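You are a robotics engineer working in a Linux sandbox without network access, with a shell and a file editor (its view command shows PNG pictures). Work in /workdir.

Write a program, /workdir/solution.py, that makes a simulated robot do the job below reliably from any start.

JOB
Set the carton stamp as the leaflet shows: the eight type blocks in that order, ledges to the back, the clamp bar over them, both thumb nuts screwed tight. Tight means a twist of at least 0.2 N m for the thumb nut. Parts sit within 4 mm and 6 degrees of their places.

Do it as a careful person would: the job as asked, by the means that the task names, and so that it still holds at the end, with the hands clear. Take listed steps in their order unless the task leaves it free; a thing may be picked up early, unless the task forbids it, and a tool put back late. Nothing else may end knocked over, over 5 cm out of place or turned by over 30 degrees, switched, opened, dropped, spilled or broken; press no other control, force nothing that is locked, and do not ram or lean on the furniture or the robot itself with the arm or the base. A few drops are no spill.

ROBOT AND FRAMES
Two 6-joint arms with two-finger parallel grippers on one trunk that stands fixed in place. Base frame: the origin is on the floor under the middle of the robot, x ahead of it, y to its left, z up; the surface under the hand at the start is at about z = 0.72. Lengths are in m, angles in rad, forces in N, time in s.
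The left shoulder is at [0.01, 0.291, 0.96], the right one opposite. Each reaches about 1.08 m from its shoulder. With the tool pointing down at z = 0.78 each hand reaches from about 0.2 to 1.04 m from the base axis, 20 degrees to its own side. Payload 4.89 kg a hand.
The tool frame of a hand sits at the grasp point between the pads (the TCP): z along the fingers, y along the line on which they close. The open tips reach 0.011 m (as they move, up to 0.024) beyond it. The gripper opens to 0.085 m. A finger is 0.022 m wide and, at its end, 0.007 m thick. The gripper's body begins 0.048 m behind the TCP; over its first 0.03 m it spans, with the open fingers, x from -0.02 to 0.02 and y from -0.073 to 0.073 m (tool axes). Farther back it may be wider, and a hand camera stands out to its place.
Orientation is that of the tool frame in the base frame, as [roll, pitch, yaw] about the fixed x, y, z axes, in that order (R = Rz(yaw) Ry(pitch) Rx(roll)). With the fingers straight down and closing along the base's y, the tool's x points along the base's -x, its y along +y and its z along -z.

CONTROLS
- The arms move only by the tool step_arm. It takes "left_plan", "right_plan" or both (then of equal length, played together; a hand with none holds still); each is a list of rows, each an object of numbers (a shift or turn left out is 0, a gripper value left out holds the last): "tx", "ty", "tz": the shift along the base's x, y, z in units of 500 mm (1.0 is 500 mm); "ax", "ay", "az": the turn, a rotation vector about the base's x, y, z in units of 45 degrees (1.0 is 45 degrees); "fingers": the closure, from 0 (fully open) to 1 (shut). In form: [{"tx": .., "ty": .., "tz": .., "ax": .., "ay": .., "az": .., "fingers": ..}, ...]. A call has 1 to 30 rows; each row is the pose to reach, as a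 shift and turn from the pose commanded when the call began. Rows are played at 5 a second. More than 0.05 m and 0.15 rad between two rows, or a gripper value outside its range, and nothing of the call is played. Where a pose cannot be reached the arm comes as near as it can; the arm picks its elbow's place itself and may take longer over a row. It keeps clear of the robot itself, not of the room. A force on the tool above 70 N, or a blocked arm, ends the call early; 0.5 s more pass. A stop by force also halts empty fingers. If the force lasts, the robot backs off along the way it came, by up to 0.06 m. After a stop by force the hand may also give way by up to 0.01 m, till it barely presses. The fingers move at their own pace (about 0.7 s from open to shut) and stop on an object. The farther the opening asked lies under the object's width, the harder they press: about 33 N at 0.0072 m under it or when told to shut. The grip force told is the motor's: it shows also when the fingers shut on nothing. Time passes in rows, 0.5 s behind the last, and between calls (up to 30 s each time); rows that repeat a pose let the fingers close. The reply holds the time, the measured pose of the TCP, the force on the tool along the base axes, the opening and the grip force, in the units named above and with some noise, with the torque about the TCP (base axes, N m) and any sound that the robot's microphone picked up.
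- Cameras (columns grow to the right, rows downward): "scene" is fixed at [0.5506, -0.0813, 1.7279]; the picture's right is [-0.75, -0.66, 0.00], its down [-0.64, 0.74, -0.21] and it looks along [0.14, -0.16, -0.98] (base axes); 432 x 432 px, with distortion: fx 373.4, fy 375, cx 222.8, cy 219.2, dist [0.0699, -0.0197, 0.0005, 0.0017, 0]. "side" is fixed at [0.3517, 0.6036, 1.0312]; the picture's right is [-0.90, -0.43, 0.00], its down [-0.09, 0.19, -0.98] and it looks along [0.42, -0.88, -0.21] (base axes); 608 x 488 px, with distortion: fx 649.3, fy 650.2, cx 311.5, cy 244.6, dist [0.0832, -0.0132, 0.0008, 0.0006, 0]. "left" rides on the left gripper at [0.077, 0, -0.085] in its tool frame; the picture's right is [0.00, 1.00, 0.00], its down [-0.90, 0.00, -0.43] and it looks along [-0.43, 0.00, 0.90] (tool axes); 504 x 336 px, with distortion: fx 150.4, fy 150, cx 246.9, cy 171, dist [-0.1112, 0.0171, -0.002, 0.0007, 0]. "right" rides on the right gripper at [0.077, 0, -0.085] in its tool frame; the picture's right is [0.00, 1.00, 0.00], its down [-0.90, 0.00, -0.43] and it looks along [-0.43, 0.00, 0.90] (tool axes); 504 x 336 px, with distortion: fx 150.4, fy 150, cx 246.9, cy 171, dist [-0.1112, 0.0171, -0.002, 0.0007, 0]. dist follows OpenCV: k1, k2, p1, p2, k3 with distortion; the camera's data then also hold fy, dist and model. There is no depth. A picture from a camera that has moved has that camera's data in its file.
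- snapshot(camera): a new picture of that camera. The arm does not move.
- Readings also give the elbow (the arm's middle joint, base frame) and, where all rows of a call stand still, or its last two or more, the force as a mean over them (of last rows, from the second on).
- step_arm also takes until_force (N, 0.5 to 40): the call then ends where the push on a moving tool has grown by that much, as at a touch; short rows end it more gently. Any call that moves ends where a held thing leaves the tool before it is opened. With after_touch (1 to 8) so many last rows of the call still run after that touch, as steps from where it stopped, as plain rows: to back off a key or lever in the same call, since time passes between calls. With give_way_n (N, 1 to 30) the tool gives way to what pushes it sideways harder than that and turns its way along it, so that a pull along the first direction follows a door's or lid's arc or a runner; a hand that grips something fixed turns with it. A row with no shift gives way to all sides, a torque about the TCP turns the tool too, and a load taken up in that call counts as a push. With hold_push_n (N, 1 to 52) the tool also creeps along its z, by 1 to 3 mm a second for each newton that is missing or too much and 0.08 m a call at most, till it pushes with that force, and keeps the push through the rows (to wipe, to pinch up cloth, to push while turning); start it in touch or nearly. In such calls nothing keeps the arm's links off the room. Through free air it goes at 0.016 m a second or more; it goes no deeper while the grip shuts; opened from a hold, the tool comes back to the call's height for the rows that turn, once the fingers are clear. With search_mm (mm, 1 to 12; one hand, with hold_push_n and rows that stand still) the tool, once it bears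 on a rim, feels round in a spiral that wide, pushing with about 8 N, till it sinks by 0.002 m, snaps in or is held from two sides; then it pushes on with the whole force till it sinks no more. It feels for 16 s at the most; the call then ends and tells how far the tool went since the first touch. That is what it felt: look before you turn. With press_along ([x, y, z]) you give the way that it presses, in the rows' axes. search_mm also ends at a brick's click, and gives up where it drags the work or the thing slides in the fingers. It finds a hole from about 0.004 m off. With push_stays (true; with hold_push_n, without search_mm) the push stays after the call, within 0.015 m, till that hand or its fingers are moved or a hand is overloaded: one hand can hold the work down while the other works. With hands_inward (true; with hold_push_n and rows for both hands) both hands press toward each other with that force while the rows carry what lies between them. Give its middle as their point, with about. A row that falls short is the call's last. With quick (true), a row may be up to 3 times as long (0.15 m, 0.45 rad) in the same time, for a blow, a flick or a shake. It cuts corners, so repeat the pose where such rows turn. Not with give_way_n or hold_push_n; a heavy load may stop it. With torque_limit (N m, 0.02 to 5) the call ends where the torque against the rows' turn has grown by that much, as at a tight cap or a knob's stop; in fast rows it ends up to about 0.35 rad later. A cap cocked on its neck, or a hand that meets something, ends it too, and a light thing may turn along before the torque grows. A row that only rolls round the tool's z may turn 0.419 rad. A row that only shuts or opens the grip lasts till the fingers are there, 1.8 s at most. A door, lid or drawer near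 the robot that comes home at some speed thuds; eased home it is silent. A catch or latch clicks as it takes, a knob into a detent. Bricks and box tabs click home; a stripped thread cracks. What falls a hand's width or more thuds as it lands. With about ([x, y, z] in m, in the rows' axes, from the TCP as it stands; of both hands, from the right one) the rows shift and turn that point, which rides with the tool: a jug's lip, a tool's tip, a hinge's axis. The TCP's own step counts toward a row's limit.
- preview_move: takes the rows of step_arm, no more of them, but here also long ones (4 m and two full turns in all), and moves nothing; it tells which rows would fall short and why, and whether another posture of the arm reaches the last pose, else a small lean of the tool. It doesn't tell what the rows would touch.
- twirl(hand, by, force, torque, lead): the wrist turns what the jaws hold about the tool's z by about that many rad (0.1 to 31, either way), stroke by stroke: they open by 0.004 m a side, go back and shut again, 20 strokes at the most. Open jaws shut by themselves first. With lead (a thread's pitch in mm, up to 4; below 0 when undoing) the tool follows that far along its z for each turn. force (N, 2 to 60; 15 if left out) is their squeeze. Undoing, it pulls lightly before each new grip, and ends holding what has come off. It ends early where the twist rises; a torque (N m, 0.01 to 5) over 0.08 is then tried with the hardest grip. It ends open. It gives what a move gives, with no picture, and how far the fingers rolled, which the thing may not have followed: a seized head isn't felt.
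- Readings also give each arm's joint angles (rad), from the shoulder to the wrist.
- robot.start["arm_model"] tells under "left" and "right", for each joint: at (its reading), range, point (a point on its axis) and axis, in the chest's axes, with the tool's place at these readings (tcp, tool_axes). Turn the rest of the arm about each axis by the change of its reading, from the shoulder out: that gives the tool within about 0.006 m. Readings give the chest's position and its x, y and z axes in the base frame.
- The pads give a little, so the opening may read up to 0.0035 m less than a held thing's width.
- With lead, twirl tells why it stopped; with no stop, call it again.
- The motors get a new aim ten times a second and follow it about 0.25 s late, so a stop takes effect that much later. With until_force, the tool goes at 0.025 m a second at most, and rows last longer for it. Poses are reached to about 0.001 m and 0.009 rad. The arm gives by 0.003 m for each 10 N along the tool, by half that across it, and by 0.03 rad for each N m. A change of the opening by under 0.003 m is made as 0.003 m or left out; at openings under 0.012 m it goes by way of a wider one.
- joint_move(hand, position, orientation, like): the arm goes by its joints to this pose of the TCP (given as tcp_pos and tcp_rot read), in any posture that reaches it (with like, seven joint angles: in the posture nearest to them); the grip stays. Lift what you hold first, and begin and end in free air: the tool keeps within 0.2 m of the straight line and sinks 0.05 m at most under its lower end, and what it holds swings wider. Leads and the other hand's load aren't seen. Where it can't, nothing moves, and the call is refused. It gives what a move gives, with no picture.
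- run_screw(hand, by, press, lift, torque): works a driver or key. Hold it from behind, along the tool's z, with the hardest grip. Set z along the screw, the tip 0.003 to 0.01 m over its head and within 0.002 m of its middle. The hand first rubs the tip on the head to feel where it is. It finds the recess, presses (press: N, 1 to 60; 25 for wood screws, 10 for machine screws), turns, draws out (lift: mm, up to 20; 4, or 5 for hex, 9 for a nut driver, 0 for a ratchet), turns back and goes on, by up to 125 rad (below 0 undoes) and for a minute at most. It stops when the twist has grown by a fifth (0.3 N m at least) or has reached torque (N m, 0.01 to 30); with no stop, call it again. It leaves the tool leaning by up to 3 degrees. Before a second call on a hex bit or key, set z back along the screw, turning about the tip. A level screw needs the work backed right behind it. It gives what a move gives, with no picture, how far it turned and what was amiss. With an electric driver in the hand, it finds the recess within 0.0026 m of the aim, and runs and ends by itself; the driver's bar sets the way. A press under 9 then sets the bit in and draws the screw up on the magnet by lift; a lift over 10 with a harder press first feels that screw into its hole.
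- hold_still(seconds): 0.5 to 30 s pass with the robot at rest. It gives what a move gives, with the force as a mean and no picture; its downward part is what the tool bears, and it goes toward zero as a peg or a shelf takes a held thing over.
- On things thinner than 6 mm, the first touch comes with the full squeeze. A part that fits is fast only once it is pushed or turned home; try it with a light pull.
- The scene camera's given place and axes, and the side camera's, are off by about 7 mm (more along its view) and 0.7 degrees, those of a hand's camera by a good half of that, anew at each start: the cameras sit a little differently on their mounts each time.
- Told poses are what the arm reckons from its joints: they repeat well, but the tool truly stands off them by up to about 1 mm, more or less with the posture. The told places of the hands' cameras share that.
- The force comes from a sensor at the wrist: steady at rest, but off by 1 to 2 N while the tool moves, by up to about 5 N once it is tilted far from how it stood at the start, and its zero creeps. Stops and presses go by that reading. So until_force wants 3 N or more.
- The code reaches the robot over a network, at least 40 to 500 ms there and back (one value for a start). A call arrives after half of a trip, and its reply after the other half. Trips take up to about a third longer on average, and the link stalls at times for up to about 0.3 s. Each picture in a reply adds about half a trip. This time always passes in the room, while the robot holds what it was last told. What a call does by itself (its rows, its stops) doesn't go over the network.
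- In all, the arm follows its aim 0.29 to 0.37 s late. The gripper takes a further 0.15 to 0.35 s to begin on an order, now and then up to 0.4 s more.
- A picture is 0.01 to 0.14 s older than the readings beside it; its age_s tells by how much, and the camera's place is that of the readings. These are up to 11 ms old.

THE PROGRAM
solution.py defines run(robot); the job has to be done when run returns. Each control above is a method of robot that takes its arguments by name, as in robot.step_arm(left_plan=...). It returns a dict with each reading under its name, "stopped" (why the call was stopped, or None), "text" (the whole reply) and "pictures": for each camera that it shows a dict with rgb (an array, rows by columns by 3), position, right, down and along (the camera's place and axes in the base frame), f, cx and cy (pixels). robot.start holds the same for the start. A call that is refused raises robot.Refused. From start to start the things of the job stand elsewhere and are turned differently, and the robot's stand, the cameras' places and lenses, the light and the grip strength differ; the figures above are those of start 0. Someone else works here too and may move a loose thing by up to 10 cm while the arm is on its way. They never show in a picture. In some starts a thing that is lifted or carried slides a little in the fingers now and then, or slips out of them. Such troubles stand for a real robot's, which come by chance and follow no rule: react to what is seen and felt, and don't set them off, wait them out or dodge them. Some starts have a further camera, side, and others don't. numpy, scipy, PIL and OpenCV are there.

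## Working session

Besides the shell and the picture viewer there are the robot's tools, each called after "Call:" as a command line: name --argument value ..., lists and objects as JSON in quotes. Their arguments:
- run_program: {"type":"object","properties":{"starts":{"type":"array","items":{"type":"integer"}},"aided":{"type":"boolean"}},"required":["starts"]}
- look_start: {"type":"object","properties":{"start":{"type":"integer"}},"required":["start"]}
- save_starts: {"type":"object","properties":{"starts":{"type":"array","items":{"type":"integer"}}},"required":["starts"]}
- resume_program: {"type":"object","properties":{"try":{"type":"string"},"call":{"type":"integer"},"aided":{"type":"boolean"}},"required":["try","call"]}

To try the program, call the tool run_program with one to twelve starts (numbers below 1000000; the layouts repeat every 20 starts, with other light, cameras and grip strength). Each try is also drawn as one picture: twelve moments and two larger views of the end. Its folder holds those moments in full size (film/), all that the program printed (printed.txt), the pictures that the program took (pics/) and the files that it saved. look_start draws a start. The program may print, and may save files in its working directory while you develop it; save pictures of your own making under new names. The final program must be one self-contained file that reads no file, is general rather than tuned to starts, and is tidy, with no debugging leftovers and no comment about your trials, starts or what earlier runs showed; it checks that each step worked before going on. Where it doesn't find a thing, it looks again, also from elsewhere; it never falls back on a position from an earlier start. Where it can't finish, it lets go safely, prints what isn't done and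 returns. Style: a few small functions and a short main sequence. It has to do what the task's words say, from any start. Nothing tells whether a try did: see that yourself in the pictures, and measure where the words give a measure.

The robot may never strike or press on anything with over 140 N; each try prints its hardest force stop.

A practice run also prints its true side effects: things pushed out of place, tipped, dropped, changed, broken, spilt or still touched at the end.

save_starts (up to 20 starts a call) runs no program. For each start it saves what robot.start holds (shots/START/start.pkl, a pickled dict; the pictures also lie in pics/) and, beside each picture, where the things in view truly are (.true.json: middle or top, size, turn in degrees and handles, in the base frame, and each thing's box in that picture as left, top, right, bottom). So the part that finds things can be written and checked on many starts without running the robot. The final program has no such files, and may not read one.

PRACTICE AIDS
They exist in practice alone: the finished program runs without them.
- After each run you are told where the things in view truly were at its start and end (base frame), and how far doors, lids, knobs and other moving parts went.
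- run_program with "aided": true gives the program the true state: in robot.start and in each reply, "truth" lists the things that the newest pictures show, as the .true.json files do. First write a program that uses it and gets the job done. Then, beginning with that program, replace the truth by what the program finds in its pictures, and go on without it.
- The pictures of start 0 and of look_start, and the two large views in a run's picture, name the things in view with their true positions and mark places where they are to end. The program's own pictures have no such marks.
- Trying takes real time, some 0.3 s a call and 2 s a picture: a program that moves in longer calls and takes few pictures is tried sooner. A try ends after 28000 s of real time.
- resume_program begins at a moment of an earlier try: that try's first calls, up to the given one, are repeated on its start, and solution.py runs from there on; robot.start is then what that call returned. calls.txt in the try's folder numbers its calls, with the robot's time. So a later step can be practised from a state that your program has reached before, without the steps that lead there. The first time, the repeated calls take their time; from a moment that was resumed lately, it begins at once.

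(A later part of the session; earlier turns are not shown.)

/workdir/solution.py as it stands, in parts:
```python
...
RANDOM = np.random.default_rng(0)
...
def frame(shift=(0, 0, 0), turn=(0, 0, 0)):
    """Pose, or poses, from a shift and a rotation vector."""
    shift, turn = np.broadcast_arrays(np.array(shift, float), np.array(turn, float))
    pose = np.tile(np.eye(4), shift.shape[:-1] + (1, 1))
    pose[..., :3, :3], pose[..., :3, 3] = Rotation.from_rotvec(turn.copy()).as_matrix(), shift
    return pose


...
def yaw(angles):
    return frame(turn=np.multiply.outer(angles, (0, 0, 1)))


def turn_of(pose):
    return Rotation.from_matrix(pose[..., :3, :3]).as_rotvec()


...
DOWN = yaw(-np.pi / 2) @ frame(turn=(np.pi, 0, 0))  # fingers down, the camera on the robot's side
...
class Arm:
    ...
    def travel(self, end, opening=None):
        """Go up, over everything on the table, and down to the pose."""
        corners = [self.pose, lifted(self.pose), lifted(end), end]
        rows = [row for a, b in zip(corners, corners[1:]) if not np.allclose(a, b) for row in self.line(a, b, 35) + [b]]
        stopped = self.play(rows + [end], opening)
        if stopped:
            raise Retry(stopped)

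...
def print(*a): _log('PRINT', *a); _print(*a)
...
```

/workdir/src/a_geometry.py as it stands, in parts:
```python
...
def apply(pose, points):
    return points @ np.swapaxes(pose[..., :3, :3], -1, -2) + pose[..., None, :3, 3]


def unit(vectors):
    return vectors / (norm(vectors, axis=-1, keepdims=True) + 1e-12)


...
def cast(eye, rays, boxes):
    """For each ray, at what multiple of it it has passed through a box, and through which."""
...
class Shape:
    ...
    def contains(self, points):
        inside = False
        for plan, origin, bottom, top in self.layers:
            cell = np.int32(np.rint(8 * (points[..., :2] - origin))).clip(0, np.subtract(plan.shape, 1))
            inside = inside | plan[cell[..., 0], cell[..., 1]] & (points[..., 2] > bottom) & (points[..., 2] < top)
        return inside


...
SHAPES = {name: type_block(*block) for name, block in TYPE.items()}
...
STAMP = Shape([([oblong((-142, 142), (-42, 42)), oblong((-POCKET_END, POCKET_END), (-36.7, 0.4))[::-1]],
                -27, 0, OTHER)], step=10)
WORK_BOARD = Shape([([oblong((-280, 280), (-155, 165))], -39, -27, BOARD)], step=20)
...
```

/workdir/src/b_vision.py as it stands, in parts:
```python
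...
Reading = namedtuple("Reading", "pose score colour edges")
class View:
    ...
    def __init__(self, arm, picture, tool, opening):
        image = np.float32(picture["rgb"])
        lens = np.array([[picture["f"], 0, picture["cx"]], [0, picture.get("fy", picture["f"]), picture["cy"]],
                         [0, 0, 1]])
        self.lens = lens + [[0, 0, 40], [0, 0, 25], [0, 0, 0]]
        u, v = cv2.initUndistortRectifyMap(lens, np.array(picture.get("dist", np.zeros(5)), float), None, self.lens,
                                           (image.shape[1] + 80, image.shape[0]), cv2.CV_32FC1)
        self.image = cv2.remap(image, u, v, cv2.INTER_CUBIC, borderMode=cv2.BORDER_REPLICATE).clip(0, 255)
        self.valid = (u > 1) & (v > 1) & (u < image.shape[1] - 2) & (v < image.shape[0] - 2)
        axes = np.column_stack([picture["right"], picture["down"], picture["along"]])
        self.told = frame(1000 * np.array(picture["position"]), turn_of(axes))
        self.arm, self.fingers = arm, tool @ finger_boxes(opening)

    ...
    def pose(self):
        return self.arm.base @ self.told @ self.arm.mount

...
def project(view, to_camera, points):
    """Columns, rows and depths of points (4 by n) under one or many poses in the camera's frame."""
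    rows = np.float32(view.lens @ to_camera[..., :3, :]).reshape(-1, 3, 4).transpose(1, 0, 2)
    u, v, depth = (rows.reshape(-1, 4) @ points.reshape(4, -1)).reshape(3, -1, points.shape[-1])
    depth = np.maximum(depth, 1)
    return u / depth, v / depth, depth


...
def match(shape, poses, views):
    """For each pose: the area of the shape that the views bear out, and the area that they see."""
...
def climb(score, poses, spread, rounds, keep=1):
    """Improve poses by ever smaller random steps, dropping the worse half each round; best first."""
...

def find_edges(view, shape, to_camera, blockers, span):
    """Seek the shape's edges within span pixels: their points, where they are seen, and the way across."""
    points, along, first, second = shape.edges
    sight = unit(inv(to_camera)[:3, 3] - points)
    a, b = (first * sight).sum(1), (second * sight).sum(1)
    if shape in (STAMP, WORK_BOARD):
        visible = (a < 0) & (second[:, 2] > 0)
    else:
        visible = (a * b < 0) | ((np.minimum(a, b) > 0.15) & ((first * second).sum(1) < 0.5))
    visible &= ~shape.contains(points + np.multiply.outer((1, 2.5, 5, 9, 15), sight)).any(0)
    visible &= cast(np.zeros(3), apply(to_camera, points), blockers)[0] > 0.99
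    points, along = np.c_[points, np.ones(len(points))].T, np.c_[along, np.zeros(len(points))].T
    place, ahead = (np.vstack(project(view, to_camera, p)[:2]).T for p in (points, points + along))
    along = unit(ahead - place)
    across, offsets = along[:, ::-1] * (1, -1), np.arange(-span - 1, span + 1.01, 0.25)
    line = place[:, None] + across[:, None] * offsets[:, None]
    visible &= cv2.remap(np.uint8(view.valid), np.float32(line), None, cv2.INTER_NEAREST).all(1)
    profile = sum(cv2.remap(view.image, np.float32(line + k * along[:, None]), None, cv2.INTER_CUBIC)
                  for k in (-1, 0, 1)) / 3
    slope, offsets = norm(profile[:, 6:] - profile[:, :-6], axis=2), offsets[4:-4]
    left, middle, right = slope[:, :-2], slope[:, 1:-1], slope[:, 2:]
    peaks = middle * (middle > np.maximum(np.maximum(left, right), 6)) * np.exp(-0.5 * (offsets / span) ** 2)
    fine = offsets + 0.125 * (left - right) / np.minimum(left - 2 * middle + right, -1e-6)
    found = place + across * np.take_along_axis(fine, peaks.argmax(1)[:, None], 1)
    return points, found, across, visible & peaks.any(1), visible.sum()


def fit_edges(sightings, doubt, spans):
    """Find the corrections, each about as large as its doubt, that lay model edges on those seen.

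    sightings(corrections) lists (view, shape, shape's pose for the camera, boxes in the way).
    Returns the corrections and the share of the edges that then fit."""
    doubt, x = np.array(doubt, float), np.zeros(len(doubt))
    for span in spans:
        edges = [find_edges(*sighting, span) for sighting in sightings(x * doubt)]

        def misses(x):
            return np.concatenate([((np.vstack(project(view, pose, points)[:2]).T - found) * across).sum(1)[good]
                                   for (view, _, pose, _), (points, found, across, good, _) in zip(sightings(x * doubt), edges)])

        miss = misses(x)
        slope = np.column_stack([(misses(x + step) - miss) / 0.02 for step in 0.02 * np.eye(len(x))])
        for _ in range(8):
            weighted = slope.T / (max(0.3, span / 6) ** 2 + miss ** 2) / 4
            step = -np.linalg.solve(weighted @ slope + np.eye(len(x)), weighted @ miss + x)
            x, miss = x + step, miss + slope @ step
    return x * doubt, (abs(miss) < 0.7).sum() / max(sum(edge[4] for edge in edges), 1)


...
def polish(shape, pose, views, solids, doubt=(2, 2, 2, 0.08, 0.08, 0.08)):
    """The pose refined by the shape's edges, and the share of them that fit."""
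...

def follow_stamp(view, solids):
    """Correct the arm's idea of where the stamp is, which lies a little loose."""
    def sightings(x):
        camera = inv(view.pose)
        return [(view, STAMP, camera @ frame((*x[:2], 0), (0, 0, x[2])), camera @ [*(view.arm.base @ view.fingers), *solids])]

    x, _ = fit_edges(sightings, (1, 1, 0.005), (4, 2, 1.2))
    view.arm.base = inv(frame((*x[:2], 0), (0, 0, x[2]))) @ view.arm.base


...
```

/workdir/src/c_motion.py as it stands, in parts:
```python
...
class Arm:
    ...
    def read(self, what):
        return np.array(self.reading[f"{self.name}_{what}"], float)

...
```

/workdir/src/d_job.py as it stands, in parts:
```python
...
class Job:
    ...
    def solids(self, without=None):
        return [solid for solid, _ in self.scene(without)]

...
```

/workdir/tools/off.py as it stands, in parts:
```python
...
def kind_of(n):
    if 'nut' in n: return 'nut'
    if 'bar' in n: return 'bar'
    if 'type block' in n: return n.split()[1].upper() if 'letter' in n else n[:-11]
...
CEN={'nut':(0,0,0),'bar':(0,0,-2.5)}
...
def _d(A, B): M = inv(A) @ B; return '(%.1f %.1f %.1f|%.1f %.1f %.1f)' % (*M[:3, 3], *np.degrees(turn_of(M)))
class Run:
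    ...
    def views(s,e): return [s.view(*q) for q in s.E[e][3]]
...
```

View /workdir/view/a.png

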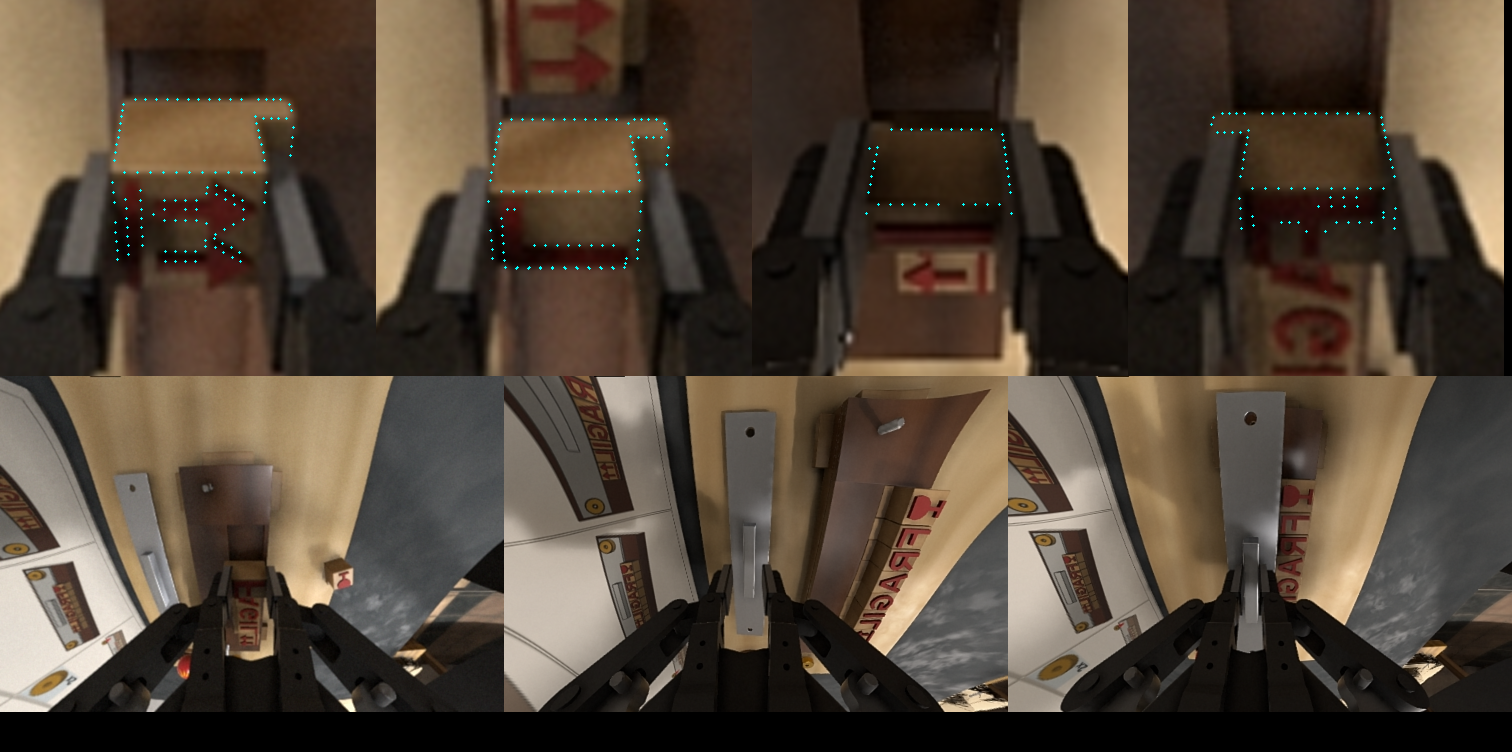

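```bash
cd /workdir && cat src/[a-c]_*.py > solution.py && cat >> solution.py <<'EOF'
import time
def run(robot):
    np.set_printoptions(precision=2,suppress=True,linewidth=200)
    a=Arm(robot,'right'); a.travel(frame((100,740,70))@yaw(1.5)@DOWN)
    K=("tx","ty","tz","ax","ay","az"); SC=np.array([500]*3+[np.pi/4]*3)
    def rows(L,**k): a.reading=robot.step_arm(right_plan=[dict(zip(K,(np.array(d)/SC).tolist())) for d in L],**k)
    def vec(): T=a.told; return np.r_[T[:3,3]-T0[:3,3],turn_of(T@inv(T0))]
    away=np.array([0,0,3,0,.03,0]); big=np.array([3,3,3,.03,.03,.03])
    def jm(d):
        T=frame(T0[:3,3]+(cmd+d)[:3],(cmd+d)[3:])@frame(turn=turn_of(T0))
        a.reading=robot.joint_move(hand='right',position=(T[:3,3]/1000).tolist(),orientation=Rotation.from_matrix(T[:3,:3]).as_euler('xyz').tolist())
    M={'plain':lambda d:rows([d,d]),'away':lambda d:rows([d+away,d,d]),'two':lambda d:(rows([d+away]),rows([-away])),'big':lambda d:rows([d+big,d+big,d,d,d]),
       'twobig':lambda d:(rows([d+2*big]),rows([-2*big])),'quick':lambda d:rows([d+big,d+big,d,d],quick=True),'joint':jm}
    for k,f in M.items():
        T0=a.told; cmd=np.zeros(6); E=[]; t=time.time()
        try:
            for i in range(10):
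                d=RANDOM.uniform(-1,1,6)*[1,1,1,.008,.008,.008]; f(d); cmd=cmd+d; E.append((vec()-cmd)*[1,1,1,1e3,1e3,1e3])
        except Exception as e: print(k,e); continue
        v=vec(); a.reading=robot.hold_still(seconds=1)
        print(k,'sd',np.std(E,0),'mean',np.mean(E,0),'drift',(vec()-v)*[1,1,1,1e3,1e3,1e3],round((time.time()-t)/10,1))
        if k=='away': print(np.array(E)[:5])
EOF
```

```text
(no output)
```

Call:
run_program --starts '[1]' --aided true

```text
start 1: the program ran to its end; ended at 121 s after 98 calls; force stops 0; side effects: none; picture: runs/011_start1/film.png
truly, at the start (base frame, m): arrows type block middle [0.648, 0.025, 0.747], turned 58.0 degrees; letter l type block middle [0.787, 0.207, 0.747], turned 38.0 degrees; letter i type block middle [0.644, -0.311, 0.747], turned -70.0 degrees; letter g type block middle [0.595, 0.152, 0.735], turned 143.0 degrees; letter a type block middle [0.734, -0.291, 0.747], turned -70.0 degrees; letter r type block middle [0.689, -0.227, 0.747], turned -84.0 degrees; letter f type block middle [0.732, 0.143, 0.747], turned -34.0 degrees; wine glass type block middle [0.633, -0.08, 0.747], turned 19.0 degrees; clamp bar middle [0.885, -0.068, 0.74], turned -90.0 degrees; thumb nut middle [0.78, 0.147, 0.738], turned -90.0 degrees; thumb nut middle [0.808, -0.316, 0.738], turned 146.0 degrees; rubber ball middle [0.88, 0.152, 0.754], turned -90.0 degrees; stamp block middle [0.775, -0.068, 0.754], turned -90.0 degrees
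truly, at the end (base frame, m): arrows type block middle [0.648, 0.025, 0.747], turned 58.0 degrees; letter l type block middle [0.787, 0.207, 0.747], turned 38.0 degrees; letter i type block middle [0.644, -0.311, 0.747], turned -70.0 degrees; letter g type block middle [0.595, 0.152, 0.735], turned 143.0 degrees; letter a type block middle [0.734, -0.291, 0.747], turned -70.0 degrees; letter r type block middle [0.689, -0.227, 0.747], turned -84.0 degrees; letter f type block middle [0.732, 0.143, 0.747], turned -34.0 degrees; wine glass type block middle [0.633, -0.08, 0.747], turned 19.0 degrees; clamp bar middle [0.885, -0.068, 0.74], turned -90.0 degrees; thumb nut middle [0.78, 0.147, 0.738], turned -90.0 degrees; thumb nut middle [0.808, -0.316, 0.738], turned 146.0 degrees; stamp block middle [0.775, -0.068, 0.754], turned -90.0 degrees; type work board middle [0.78, -0.068, 0.731], turned -90.0 degrees; rubber ball middle [0.88, 0.152, 0.754], turned -90.0 degrees; carton stamp leaflet middle [1.063, -0.072, 0.853], turned -89.0 degrees
plain sd [0.27 0.37 0.32 2.51 2.37 2.49] mean [-0.07 -0.25  0.21  4.01 -2.38  3.5 ] drift [-0.1  0.  -0.1  0.   0.   0. ] 0.6
away sd [0.19 0.26 0.25 1.98 2.44 2.27] mean [-0.28  0.31  0.2  -2.67  3.29 -0.59] drift [-0.1 -0.1 -0.1  0.   0.   0. ] 0.7
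[[-0.11  0.4   0.62 -2.03  6.3  -2.74]
 [ 0.09  0.32  0.49 -1.71  4.71  0.42]
 [-0.49  0.31  0.19 -0.83 -1.23 -0.51]
 [-0.19 -0.01 -0.03 -2.49  2.41  1.92]
 [-0.52  0.02  0.05 -3.64  5.14 -1.74]]
two sd [0.3  0.36 0.27 1.37 1.55 2.24] mean [ 0.18 -0.61 -0.22 -0.11 -2.91 -2.86] drift [-0.1  0.   0.   0.   0.   0. ] 1.1
big sd [0.29 0.27 0.24 1.75 2.38 2.27] mean [-0.07  0.57  0.28  0.29 -4.04  3.54] drift [0.  0.  0.1 0.  0.  0. ] 1.0
twobig sd [0.3  0.37 0.43 1.93 2.22 1.76] mean [ 0.36 -0.5  -0.04  3.53  0.82  0.83] drift [ 0.1   0.1   0.1  -2.01  0.14  1.99] 1.2
quick sd [0.35 0.25 0.15 2.24 1.81 2.16] mean [-0.12  0.07 -0.16 -1.52  2.97 -0.2 ] drift [-0.1  0.1 -0.1  0.   0.   0. ] 0.9
joint sd [0.27 0.27 0.34 3.05 2.2  2.31] mean [ 0.27  0.25 -0.25 -1.23  0.13 -0.3 ] drift [ 0.1 -0.1  0.1  0.   0.   0. ] 0.6
```

```bash
cd /workdir && cat src/[a-c]_*.py > solution.py && cat >> solution.py <<'EOF'
def run(robot):
    np.set_printoptions(precision=1,suppress=True,linewidth=250)
    a=Arm(robot,'right'); a.travel(frame((100,740,70))@yaw(0.8)@DOWN); out=open('log.txt','w')
    K=("tx","ty","tz","ax","ay","az"); SC=np.array([500]*3+[250*np.pi]*3)
    def rows(L,**k): a.reading=robot.step_arm(right_plan=[dict(zip(K,(np.array(d)/SC).tolist())) for d in L],**k)
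    def vec(): T=a.told; return np.r_[T[:3,3]-T0[:3,3],1e3*turn_of(T@inv(T0))]
    T0=a.told; cmd=np.zeros(6); I=np.eye(6)
    for name,steps in [('x',[I[0]*s for s in (.2,.2,.2,.2,.2,1.3,1.3,1.3,-2.4,-2.4,3.7,-5.2,10.3,-10.6,20.2,-20.5,1.1,1.1,-1.7)]),
                       ('xy',[I[0]*s+I[1]*0.15 for s in (3,-3)*5]),('az',[I[5]*s for s in (2,2,2,2,2,11,11,11,-20,-20,33,-45,70,-72)]),
                       ('xaz',[I[5]*1.5+I[0]*s for s in (3,-3)*4])]:
        C=[];A=[]
        for d in steps: rows([d,d]); cmd=cmd+d; C.append(cmd); A.append(vec())
        C,A=np.array(C),np.array(A); print(name,file=out)
        for i in (0,1,5): print(' c',C[:,i],'\n a',A[:,i],file=out)
    out.close()
EOF
```

```text
(no output)
```

Call:
resume_program --try "runs/011_start1" --call 1

```text
start 1: the program ran to its end; ended at 65 s after 52 calls; force stops 0; side effects: none; picture: runs/012_start1/film.png
truly, at the start (base frame, m): arrows type block middle [0.648, 0.025, 0.747], turned 58.0 degrees; letter l type block middle [0.787, 0.207, 0.747], turned 38.0 degrees; letter i type block middle [0.644, -0.311, 0.747], turned -70.0 degrees; letter g type block middle [0.595, 0.152, 0.735], turned 143.0 degrees; letter a type block middle [0.734, -0.291, 0.747], turned -70.0 degrees; letter r type block middle [0.689, -0.227, 0.747], turned -84.0 degrees; letter f type block middle [0.732, 0.143, 0.747], turned -34.0 degrees; wine glass type block middle [0.633, -0.08, 0.747], turned 19.0 degrees; clamp bar middle [0.885, -0.068, 0.74], turned -90.0 degrees; thumb nut middle [0.78, 0.147, 0.738], turned -90.0 degrees; thumb nut middle [0.808, -0.316, 0.738], turned 146.0 degrees; rubber ball middle [0.88, 0.152, 0.754], turned -90.0 degrees; stamp block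 middle [0.775, -0.068, 0.754], turned -90.0 degrees
truly, at the end (base frame, m): arrows type block middle [0.648, 0.025, 0.747], turned 58.0 degrees; letter l type block middle [0.787, 0.207, 0.747], turned 38.0 degrees; letter i type block middle [0.644, -0.311, 0.747], turned -70.0 degrees; letter g type block middle [0.595, 0.152, 0.735], turned 143.0 degrees; letter a type block middle [0.734, -0.291, 0.747], turned -70.0 degrees; letter r type block middle [0.689, -0.227, 0.747], turned -84.0 degrees; letter f type block middle [0.732, 0.143, 0.747], turned -34.0 degrees; wine glass type block middle [0.633, -0.08, 0.747], turned 19.0 degrees; clamp bar middle [0.885, -0.068, 0.74], turned -90.0 degrees; thumb nut middle [0.78, 0.147, 0.738], turned -90.0 degrees; thumb nut middle [0.808, -0.316, 0.738], turned 146.0 degrees; stamp block middle [0.775, -0.068, 0.754], turned -90.0 degrees; type work board middle [0.78, -0.068, 0.731], turned -90.0 degrees; rubber ball middle [0.88, 0.152, 0.754], turned -90.0 degrees; carton stamp leaflet middle [1.063, -0.072, 0.853], turned -89.0 degrees
```

```bash
cd /workdir && cat runs/012*/log.txt | tr -s ' '
```

```text
x
 c [ 0.2 0.4 0.6 0.8 1. 2.3 3.6 4.9 2.5 0.1 3.8 -1.4 8.9 -1.7 18.5 -2. -0.9 0.2 -1.5] 
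 a [ 0. 0.8 0.8 0.8 1.5 3. 3.6 5.2 3.2 0.7 4.1 -0.8 8.6 -1.3 18.6 -2. -0.6 0. -1.1]
 c [0. 0. 0. 0. 0. 0. 0. 0. 0. 0. 0. 0. 0. 0. 0. 0. 0. 0. 0.] 
 a [ 0. -0.7 -0.7 -0.7 0.1 -0.3 -0.8 -0.8 0.2 -0.4 -0.5 -0.2 -0.2 0. -0.6 -0.6 -0.9 -0.2 -0.1]
 c [0. 0. 0. 0. 0. 0. 0. 0. 0. 0. 0. 0. 0. 0. 0. 0. 0. 0. 0.] 
 a [-0. -0. -0. -0. -0. -0. -0. -0. -0. -0. -0. -0. 0. -0. 0. -0. -0. -0. -0.]
xy
 c [ 1.5 -1.5 1.5 -1.5 1.5 -1.5 1.5 -1.5 1.5 -1.5] 
 a [ 1.5 -1.1 1.8 -0.9 1.8 -1.2 2.1 -0.9 1.4 -1.2]
 c [0.1 0.3 0.4 0.6 0.8 0.9 1.1 1.2 1.3 1.5] 
 a [-0.2 -0.1 -0.1 0.1 -0.2 0.3 0.2 0.1 0.8 0.9]
 c [0. 0. 0. 0. 0. 0. 0. 0. 0. 0.] 
 a [-0. -0. -0. -0. -0. -0. -0. -0. -0. -0.]
az
 c [-1.5 -1.5 -1.5 -1.5 -1.5 -1.5 -1.5 -1.5 -1.5 -1.5 -1.5 -1.5 -1.5 -1.5] 
 a [-1.2 -1.2 -1.2 -1.2 -1.2 -1.2 -1.2 -1.2 -1.2 -1.2 -1.2 -1.2 -1.2 -1.1]
 c [1.5 1.5 1.5 1.5 1.5 1.5 1.5 1.5 1.5 1.5 1.5 1.5 1.5 1.5] 
 a [0.9 0.9 0.9 0.9 0.9 0.9 0.9 0.9 0.9 0.9 0.9 0.9 0.9 0.9]
 c [ 2. 4. 6. 8. 10. 21. 32. 43. 23. 3. 36. -9. 61. -11.] 
 a [ -0. -0. -0. -0. 8. 17. 26. 36. 19. 2. 31. -11. 55. -12.]
xaz
 c [ 1.5 -1.5 1.5 -1.5 1.5 -1.5 1.5 -1.5] 
 a [ 1.8 -1. 1.8 -1.1 1.9 -1. 1.6 -0.9]
 c [1.5 1.5 1.5 1.5 1.5 1.5 1.5 1.5] 
 a [0.6 0.7 0.7 0.8 0.7 0.9 0.5 0.7]
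 c [-9.5 -8. -6.5 -5. -3.5 -2. -0.5 1. ] 
 a [-12. -12. -12. -12. -12. -4. -4. -4.]
```

```bash
cd /workdir
python - <<'EOF'
s=open('src/b_vision.py').read()
a=s.index('def find_edges('); b=s.index('def fit_edges(')
s=s[:a]+'''def visible_edges(view, shape, to_camera, blockers):
    """Points on the shape's edges that the camera should see, their pixels, and the way across each edge."""
    points, along, first, second = shape.edges
    sight = unit(inv(to_camera)[:3, 3] - points)
    a, b = (first * sight).sum(1), (second * sight).sum(1)
    if shape in (STAMP, WORK_BOARD):
        visible = (a < 0) & (second[:, 2] > 0)
    else:
        visible = (a * b < 0) | ((np.minimum(a, b) > 0.15) & ((first * second).sum(1) < 0.5))
    visible &= ~shape.contains(points + np.multiply.outer((1, 2.5, 5, 9, 15), sight)).any(0)
    visible &= cast(np.zeros(3), apply(to_camera, points), blockers)[0] > 0.99
    points, along = np.c_[points, np.ones(len(points))].T, np.c_[along, np.zeros(len(points))].T
    place, ahead = (np.vstack(project(view, to_camera, p)[:2]).T for p in (points, points + along))
    visible &= pixels(view.valid, place[None])[0] > 0.9
    visible[0] |= not visible.any()
    return points[:, visible], place[visible], unit(ahead - place)[visible, ::-1] * (1, -1)


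def pixels(image, places):
    return cv2.remap(image, np.ascontiguousarray(places, np.float32), None, cv2.INTER_CUBIC)


def find_edges(view, shape, to_camera, blockers, span):
    """Seek the visible edges within span pixels: their points, where they are seen, the way across, if found."""
    points, place, across = visible_edges(view, shape, to_camera, blockers)
    offsets = np.arange(-span - 1, span + 1.01, 0.25)
    line = place[:, None] + across[:, None] * offsets[:, None]
    profile = sum(pixels(view.image, line + across[:, None, ::-1] * (k, -k)) for k in (-1, 0, 1)) / 3
    slope, offsets = norm(profile[:, 6:] - profile[:, :-6], axis=2), offsets[4:-4]
    left, middle, right = slope[:, :-2], slope[:, 1:-1], slope[:, 2:]
    noise = 3 + 0.03 * profile.mean((1, 2))[:, None]
    peaks = middle * (middle > np.maximum(np.maximum(left, right), noise)) * np.exp(-0.5 * (offsets / span) ** 2)
    fine = offsets + 0.125 * (left - right) / np.minimum(left - 2 * middle + right, -1e-6)
    return points, place + across * np.take_along_axis(fine, peaks.argmax(1)[:, None], 1), across, peaks.any(1)


'''+s[b:]
s=s.replace("(points, found, across, good, _) in","(points, found, across, good) in").replace("max(sum(edge[4] for edge in edges), 1)","sum(len(edge[3]) for edge in edges)")
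s=s.replace('''        self.valid = (u > 1) & (v > 1) & (u < image.shape[1] - 2) & (v < image.shape[0] - 2)
''','''        inside = (u > 3) & (v > 3) & (u < image.shape[1] - 4) & (v < image.shape[0] - 4)
        self.valid = np.pad(np.float32(inside[4:-4, 4:-4]), 4)
''')
a=s.index('def follow_stamp(')
s=s[:a]+'''def follow_stamp(arm, views, solids):
    """Correct the arm's idea of where the stamp is, which lies a little loose. solids(view) may hide its edges."""
    def sightings(x):
        return [(view, STAMP, inv(view.pose) @ frame((*x[:2], 0), (0, 0, x[2])),
                 inv(view.pose) @ [*(arm.base @ view.fingers), *solids(view)]) for view in views]

    x, _ = fit_edges(sightings, (1, 1, 0.005), (4, 2, 1.2))
    arm.base = inv(frame((*x[:2], 0), (0, 0, x[2]))) @ arm.base


def track(shape, pose, views, solids, doubt):
    """Find a part by its edges, given about how far off the pose it may be along and about its axes."""
    outlines = [visible_edges(view, shape, inv(view.pose) @ pose, inv(view.pose) @ [*(view.arm.base @ view.fingers), *solids])
                for view in views]
    images = [np.sqrt(cv2.GaussianBlur(view.image, (0, 0), 0.7) + 4) for view in views]

    def score(poses):
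        total, moved = 0, inv(pose) @ poses
        for view, image, (points, _, across) in zip(views, images, outlines):
            place = np.stack(project(view, inv(view.pose) @ poses, points)[:2], -1)
            contrast = norm(pixels(image, place + across) - pixels(image, place - across), axis=-1)
            total += (contrast / (contrast + 0.8)).mean(1) / len(views)
        return total - 0.01 * norm(np.c_[moved[:, :3, 3], turn_of(moved)] / doubt, axis=1)

    steps = RANDOM.normal(size=(300, 6)) * doubt * np.linspace(0, 2.5, 300)[:, None]
    best = climb(score, pose @ frame(*np.hsplit(steps, 2)), np.multiply(doubt, 0.5), 9, keep=3)[0]
    fit, fitting = polish(shape, best, views, solids, doubt)
    agreed, area = match(shape, fit[None], views)
    return Reading(fit, agreed[0], agreed[0] / (area[0] + 1), fitting)
'''
open('src/b_vision.py','w').write(s)
EOF
cat >> tools/off.py <<'EOF'
def true_c(v,name,near):
    if not v.truth: return None
    S=[t for t in v.truth if t['name']=='stamp block']; C=[np.array(t['centre'])*1000 for t in v.truth if kind_of(t['name'])==name]
    if not S or not C: return None
    S=np.array(S[0]['centre'])*1000
    return min([np.array([S[1]-c[1],c[0]-S[0],c[2]-759]) for c in C],key=lambda c:norm(c-near))
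def terr(v,name,pose):
    c=true_c(v,name,pose[:3,3]); return None if c is None else (apply(pose,np.array([CEN.get(name,(0,4,1.25))],float))[0]-c).round(1)
EOF
cat > tools/t7.py <<'EOF'
exec(open('/workdir/tools/off.py').read())
for n in sys.argv[1:]:
    R=Run(n); k=0
    for i,E in enumerate(R.E):
        if E[0]=='track' and (E[5].max()>1.5 or E[1]=='bar') and i<66:
            V=R.views(i); t=time.time(); r=track(SHAPES[E[1]],E[2],V,E[4],E[5])
            print(i,V[0].arm.name[0],E[1],_d(E[2],r.pose),'q%.2f e%.2f'%r[2:],terr(V[-1],E[1],r.pose),round(time.time()-t,1))
EOF
export OMP_NUM_THREADS=1 OPENBLAS_NUM_THREADS=1; python tools/t7.py 010_start1 010_start14;  awk '/plan A/{f=1} f{print; n++} n>26{exit}' runs/010_start14/log.txt | grep -v settle | cut -c1-130
```

```text
13 l arrows (-1.7 1.1 0.1|-0.1 0.9 0.2) q0.83 e0.88 [-0.   0.2 -0.2] 0.1
17 l L (-1.3 1.0 -0.8|-0.0 1.5 0.1) q0.86 e0.89 [ 1.2 -0.9 -0.5] 0.1
21 r I (1.3 0.0 5.8|0.3 -7.6 -0.3) q0.23 e0.82 [ 0.4 -2.1  5. ] 0.0
25 l G (-2.1 0.6 -1.9|0.1 -2.3 -0.0) q0.45 e0.84 [-1.7 -1.  -2. ] 0.1
29 r A (-1.2 0.6 0.5|-0.0 -0.2 0.0) q0.38 e0.88 [-0.8 -0.9  0.1] 0.1
33 r R (0.0 1.5 -0.1|-0.1 1.6 -0.3) q0.89 e0.95 [-0.2 -1.2 -0. ] 0.1
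37 l F (1.1 0.2 3.5|-0.0 0.4 0.1) q0.26 e0.75 [ 1.7 -1.6  3.9] 0.1
40 l F (-1.6 0.6 -0.2|-0.0 -0.8 0.1) q0.22 e0.74 [-1.1 -0.9  0.2] 0.1
43 l F (-0.8 0.8 0.8|-0.0 -0.4 0.1) q0.20 e0.63 [-1.1 -0.4  0.8] 0.1
46 l F (0.9 0.1 4.8|0.0 1.4 -0.0) q0.27 e0.68 [ 1.2 -1.3  4.8] 0.1
49 l F (-0.7 0.9 0.0|-0.1 -0.7 0.1) q0.24 e0.72 [-0.7 -0.2  0.5] 0.1
53 r wine glass (-2.0 1.1 0.2|-0.2 0.6 0.0) q0.95 e0.78 [-0.6  0.1  0.8] 0.1
56 r bar (0.1 -0.4 0.0|0.0 -0.0 -0.1) q0.99 e0.88 [-0.7 -0.4  0.5] 0.1
57 r bar (-2.3 0.3 1.5|-0.1 0.1 -0.1) q0.97 e0.78 [-0.8  0.2  1.1] 0.1
59 r bar (-0.1 -0.2 0.0|-0.0 0.0 0.1) q0.99 e0.89 [-0.6  0.6  0.5] 0.1
60 r bar (-1.7 0.6 1.5|-0.1 0.6 -0.1) q0.98 e0.76 [-0.7 -0.   1.4] 0.1
62 r bar (-0.0 -1.6 -0.0|0.2 0.1 0.4) q1.00 e0.81 [ 0.9 -0.8 -6.6] 0.1
64 r bar (-7.9 2.7 0.2|-0.3 0.2 -0.0) q1.00 e0.82 [ 1.9  1.6 -7.6] 0.1
13 r arrows (-0.1 0.7 0.2|-0.1 -0.1 -0.0) q0.87 e0.87 [-0.2 -0.3 -0.2] 0.1
17 l L (-0.2 0.2 -1.6|-0.0 -2.3 0.0) q0.79 e0.71 [ 0.1 -1.8 -1.2] 0.1
20 l L (0.8 0.1 -0.1|0.0 0.4 -0.0) q0.85 e0.93 [ 0.5 -0.1 -0.4] 0.1
24 r I (-0.1 -0.8 -2.8|0.1 0.0 -0.1) q0.69 e0.84 [ 0.4 -1.8 -2.1] 0.1
27 r I (-2.3 0.7 -1.3|-0.1 -1.2 0.0) q0.18 e0.84 [-2.8 -0.7 -2. ] 0.1
30 r I (-1.2 -0.1 -0.7|0.0 -1.3 -0.0) q0.68 e0.83 [ 0.7 -7.5 -0.6] 0.1
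33 r I (-1.1 0.3 -0.5|-0.0 -0.1 -0.0) q0.14 e0.88 [-2.9 -0.4 -1.1] 0.1
37 l G (-0.8 0.4 0.6|0.0 0.5 0.0) q0.82 e0.83 [-0.1  0.1  0.5] 0.1
43 r A (0.4 -0.4 1.4|0.1 -1.8 0.0) q0.63 e0.90 [-1.  -0.8  0.5] 0.1
46 r A (-0.7 0.4 0.1|-0.0 1.0 -0.1) q0.93 e0.97 [-0.7 -0.6 -1.2] 0.1
52 l R (0.1 -0.8 3.6|-0.0 0.3 -0.1) q0.26 e0.71 [ 1.3 -1.1  3.2] 0.1
55 l R (-0.3 -0.4 2.1|-0.1 -0.4 -0.1) q0.35 e0.62 [ 0.2 -0.8  2.8] 0.1
58 l R (-0.2 -0.7 3.9|0.0 0.4 -0.1) q0.26 e0.72 [ 1.6 -1.3  3.7] 0.1
61 l R (-1.4 -0.3 1.7|-0.0 -0.2 -0.0) q0.24 e0.63 [-0.1 -0.9  1.2] 0.1
64 l R (-0.4 -0.5 1.4|-0.0 2.6 -0.1) q0.27 e0.62 [ 2.6 -0.5  3.7] 0.1
c306 p104 t627 plan A 5.9 right [205.0 -215.6 -9.5|t135.0 y-77.2] w28/41 goal [-30.0 -220.0 -25.5|t0.0 y180.0]
c308 p105 t634 e40 track A (-0.1 0.1 -4.1|-0.0 -0.0 0.0) q0.66 e0.84 w41.3
c308 p105 t634 PRINT A: it has moved; looking again
c316 p109 t647 e41 rec A [199.8 -194.4 -27.0|t90.0 y76.6] v4 q0.81 e0.83 wine glass-63
c316 p109 t647 plan A 5.9 right [204.5 -215.6 -9.5|t135.0 y-77.5] w28/41 goal [-30.0 -220.0 -25.5|t0.0 y180.0]
c318 p110 t652 e42 track A (-0.2 0.3 -3.9|-0.2 -0.0 0.3) q0.71 e0.83 w41.3
c320 p110 t657 feel [203.9 -211.4 -9.3|t134.7 y-77.8] free [-0.2 -0.2  0.8] [-0.03  0.04  0.06]
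c323 p111 t664 follow right (-0.5 -0.2 0.0|-0.0 0.0 -0.0)
c323 p111 t664 e43 track A (0.4 -0.3 1.4|0.1 -1.8 0.0) q0.63 e0.90 w28.1
c325 p111 t670 feel [-13.4 -220.1 -4.7|t136.4 y-179.6] touch [ 2.8 -1.1 -0.9] [0.26 0.27 0.27]
c335 p115 t685 e44 rec A [-30.0 -219.5 -25.5|t0.0 y-179.8] v4 q0.81 e0.90 R-280
c335 p115 t685 plan A 5.3 right [-31.0 -219.5 -4.3|t180.0 y0.2] w28/41 goal [10.1 -22.1 6.5|t0.0 y0.0]
c338 p116 t696 e45 track A (-0.7 -0.0 0.0|-0.0 0.0 0.1) q0.85 e0.90 w41.3
c340 p116 t700 feel [-29.8 -219.9 -4.7|t179.6 y0.6] free [ 0.2 -1.2 -0.4] [0.16 0.07 0.02]
c344 p117 t710 follow right (-0.0 0.0 0.0|0.0 0.0 0.1)
c344 p117 t710 e46 track A (-0.3 0.4 -0.5|-0.0 1.3 0.1) q0.93 e0.97 w28.1
c348 p117 t720 feel [10.4 -22.1 27.5|t178.6 y179.8] touch [ 0.2 -0.7  0.2] [0.09 0.02 0.01]
c360 p121 t738 e47 rec A [5.8 -21.5 6.5|t0.0 y-0.7] v4 q0.73 e0.80 R-267
c369 p125 t759 e48 rec I [-192.5 -90.9 -13.2|t100.8 y-119.7] v4 q-0.98 e0.12 L-80
c369 p125 t759 e49 rec R [-99.4 -82.9 -13.5|t0.0 y-166.9] v4 q0.70 e0.72 G-139
c369 p125 t759 PRINT R: it is not where it was; looking again
c377 p129 t776 e50 rec R [-100.0 -82.7 -13.5|t0.0 y-167.1] v4 q0.76 e0.74 G-218
c377 p129 t776 plan R 6.3 left [-102.4 -83.2 7.7|t180.0 y-167.1] w28/41 goal [31.3 -22.1 6.5|t0.0 y0.0]
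c379 p130 t781 e51 track R (-0.5 0.4 -0.0|0.0 0.1 0.0) q0.78 e0.75 w41.0
c381 p130 t785 feel [-102.0 -84.0 7.8|t179.8 y-167.1] free [0.1 0.8 0.6] [-0.13  0.   -0.02]
c384 p131 t794 follow left (0.7 0.0 0.0|0.0 -0.0 -0.1)
```

```bash
cd /workdir && ls && wc -l src/* && cat tools/build.sh
```

```text
pics
runs
shots
solution.py
src
start0
tools
view
  234 src/a_geometry.py
  310 src/b_vision.py
  213 src/c_motion.py
  379 src/d_job.py
   54 src/z_dev.py
 1190 total
cd /workdir; cat src/[a-d]_*.py > solution.py; [ "$1" = final ] || cat src/z_dev.py >> solution.py; python -c "
import ast;ast.parse(open('solution.py').read())"; wc -l solution.py
```

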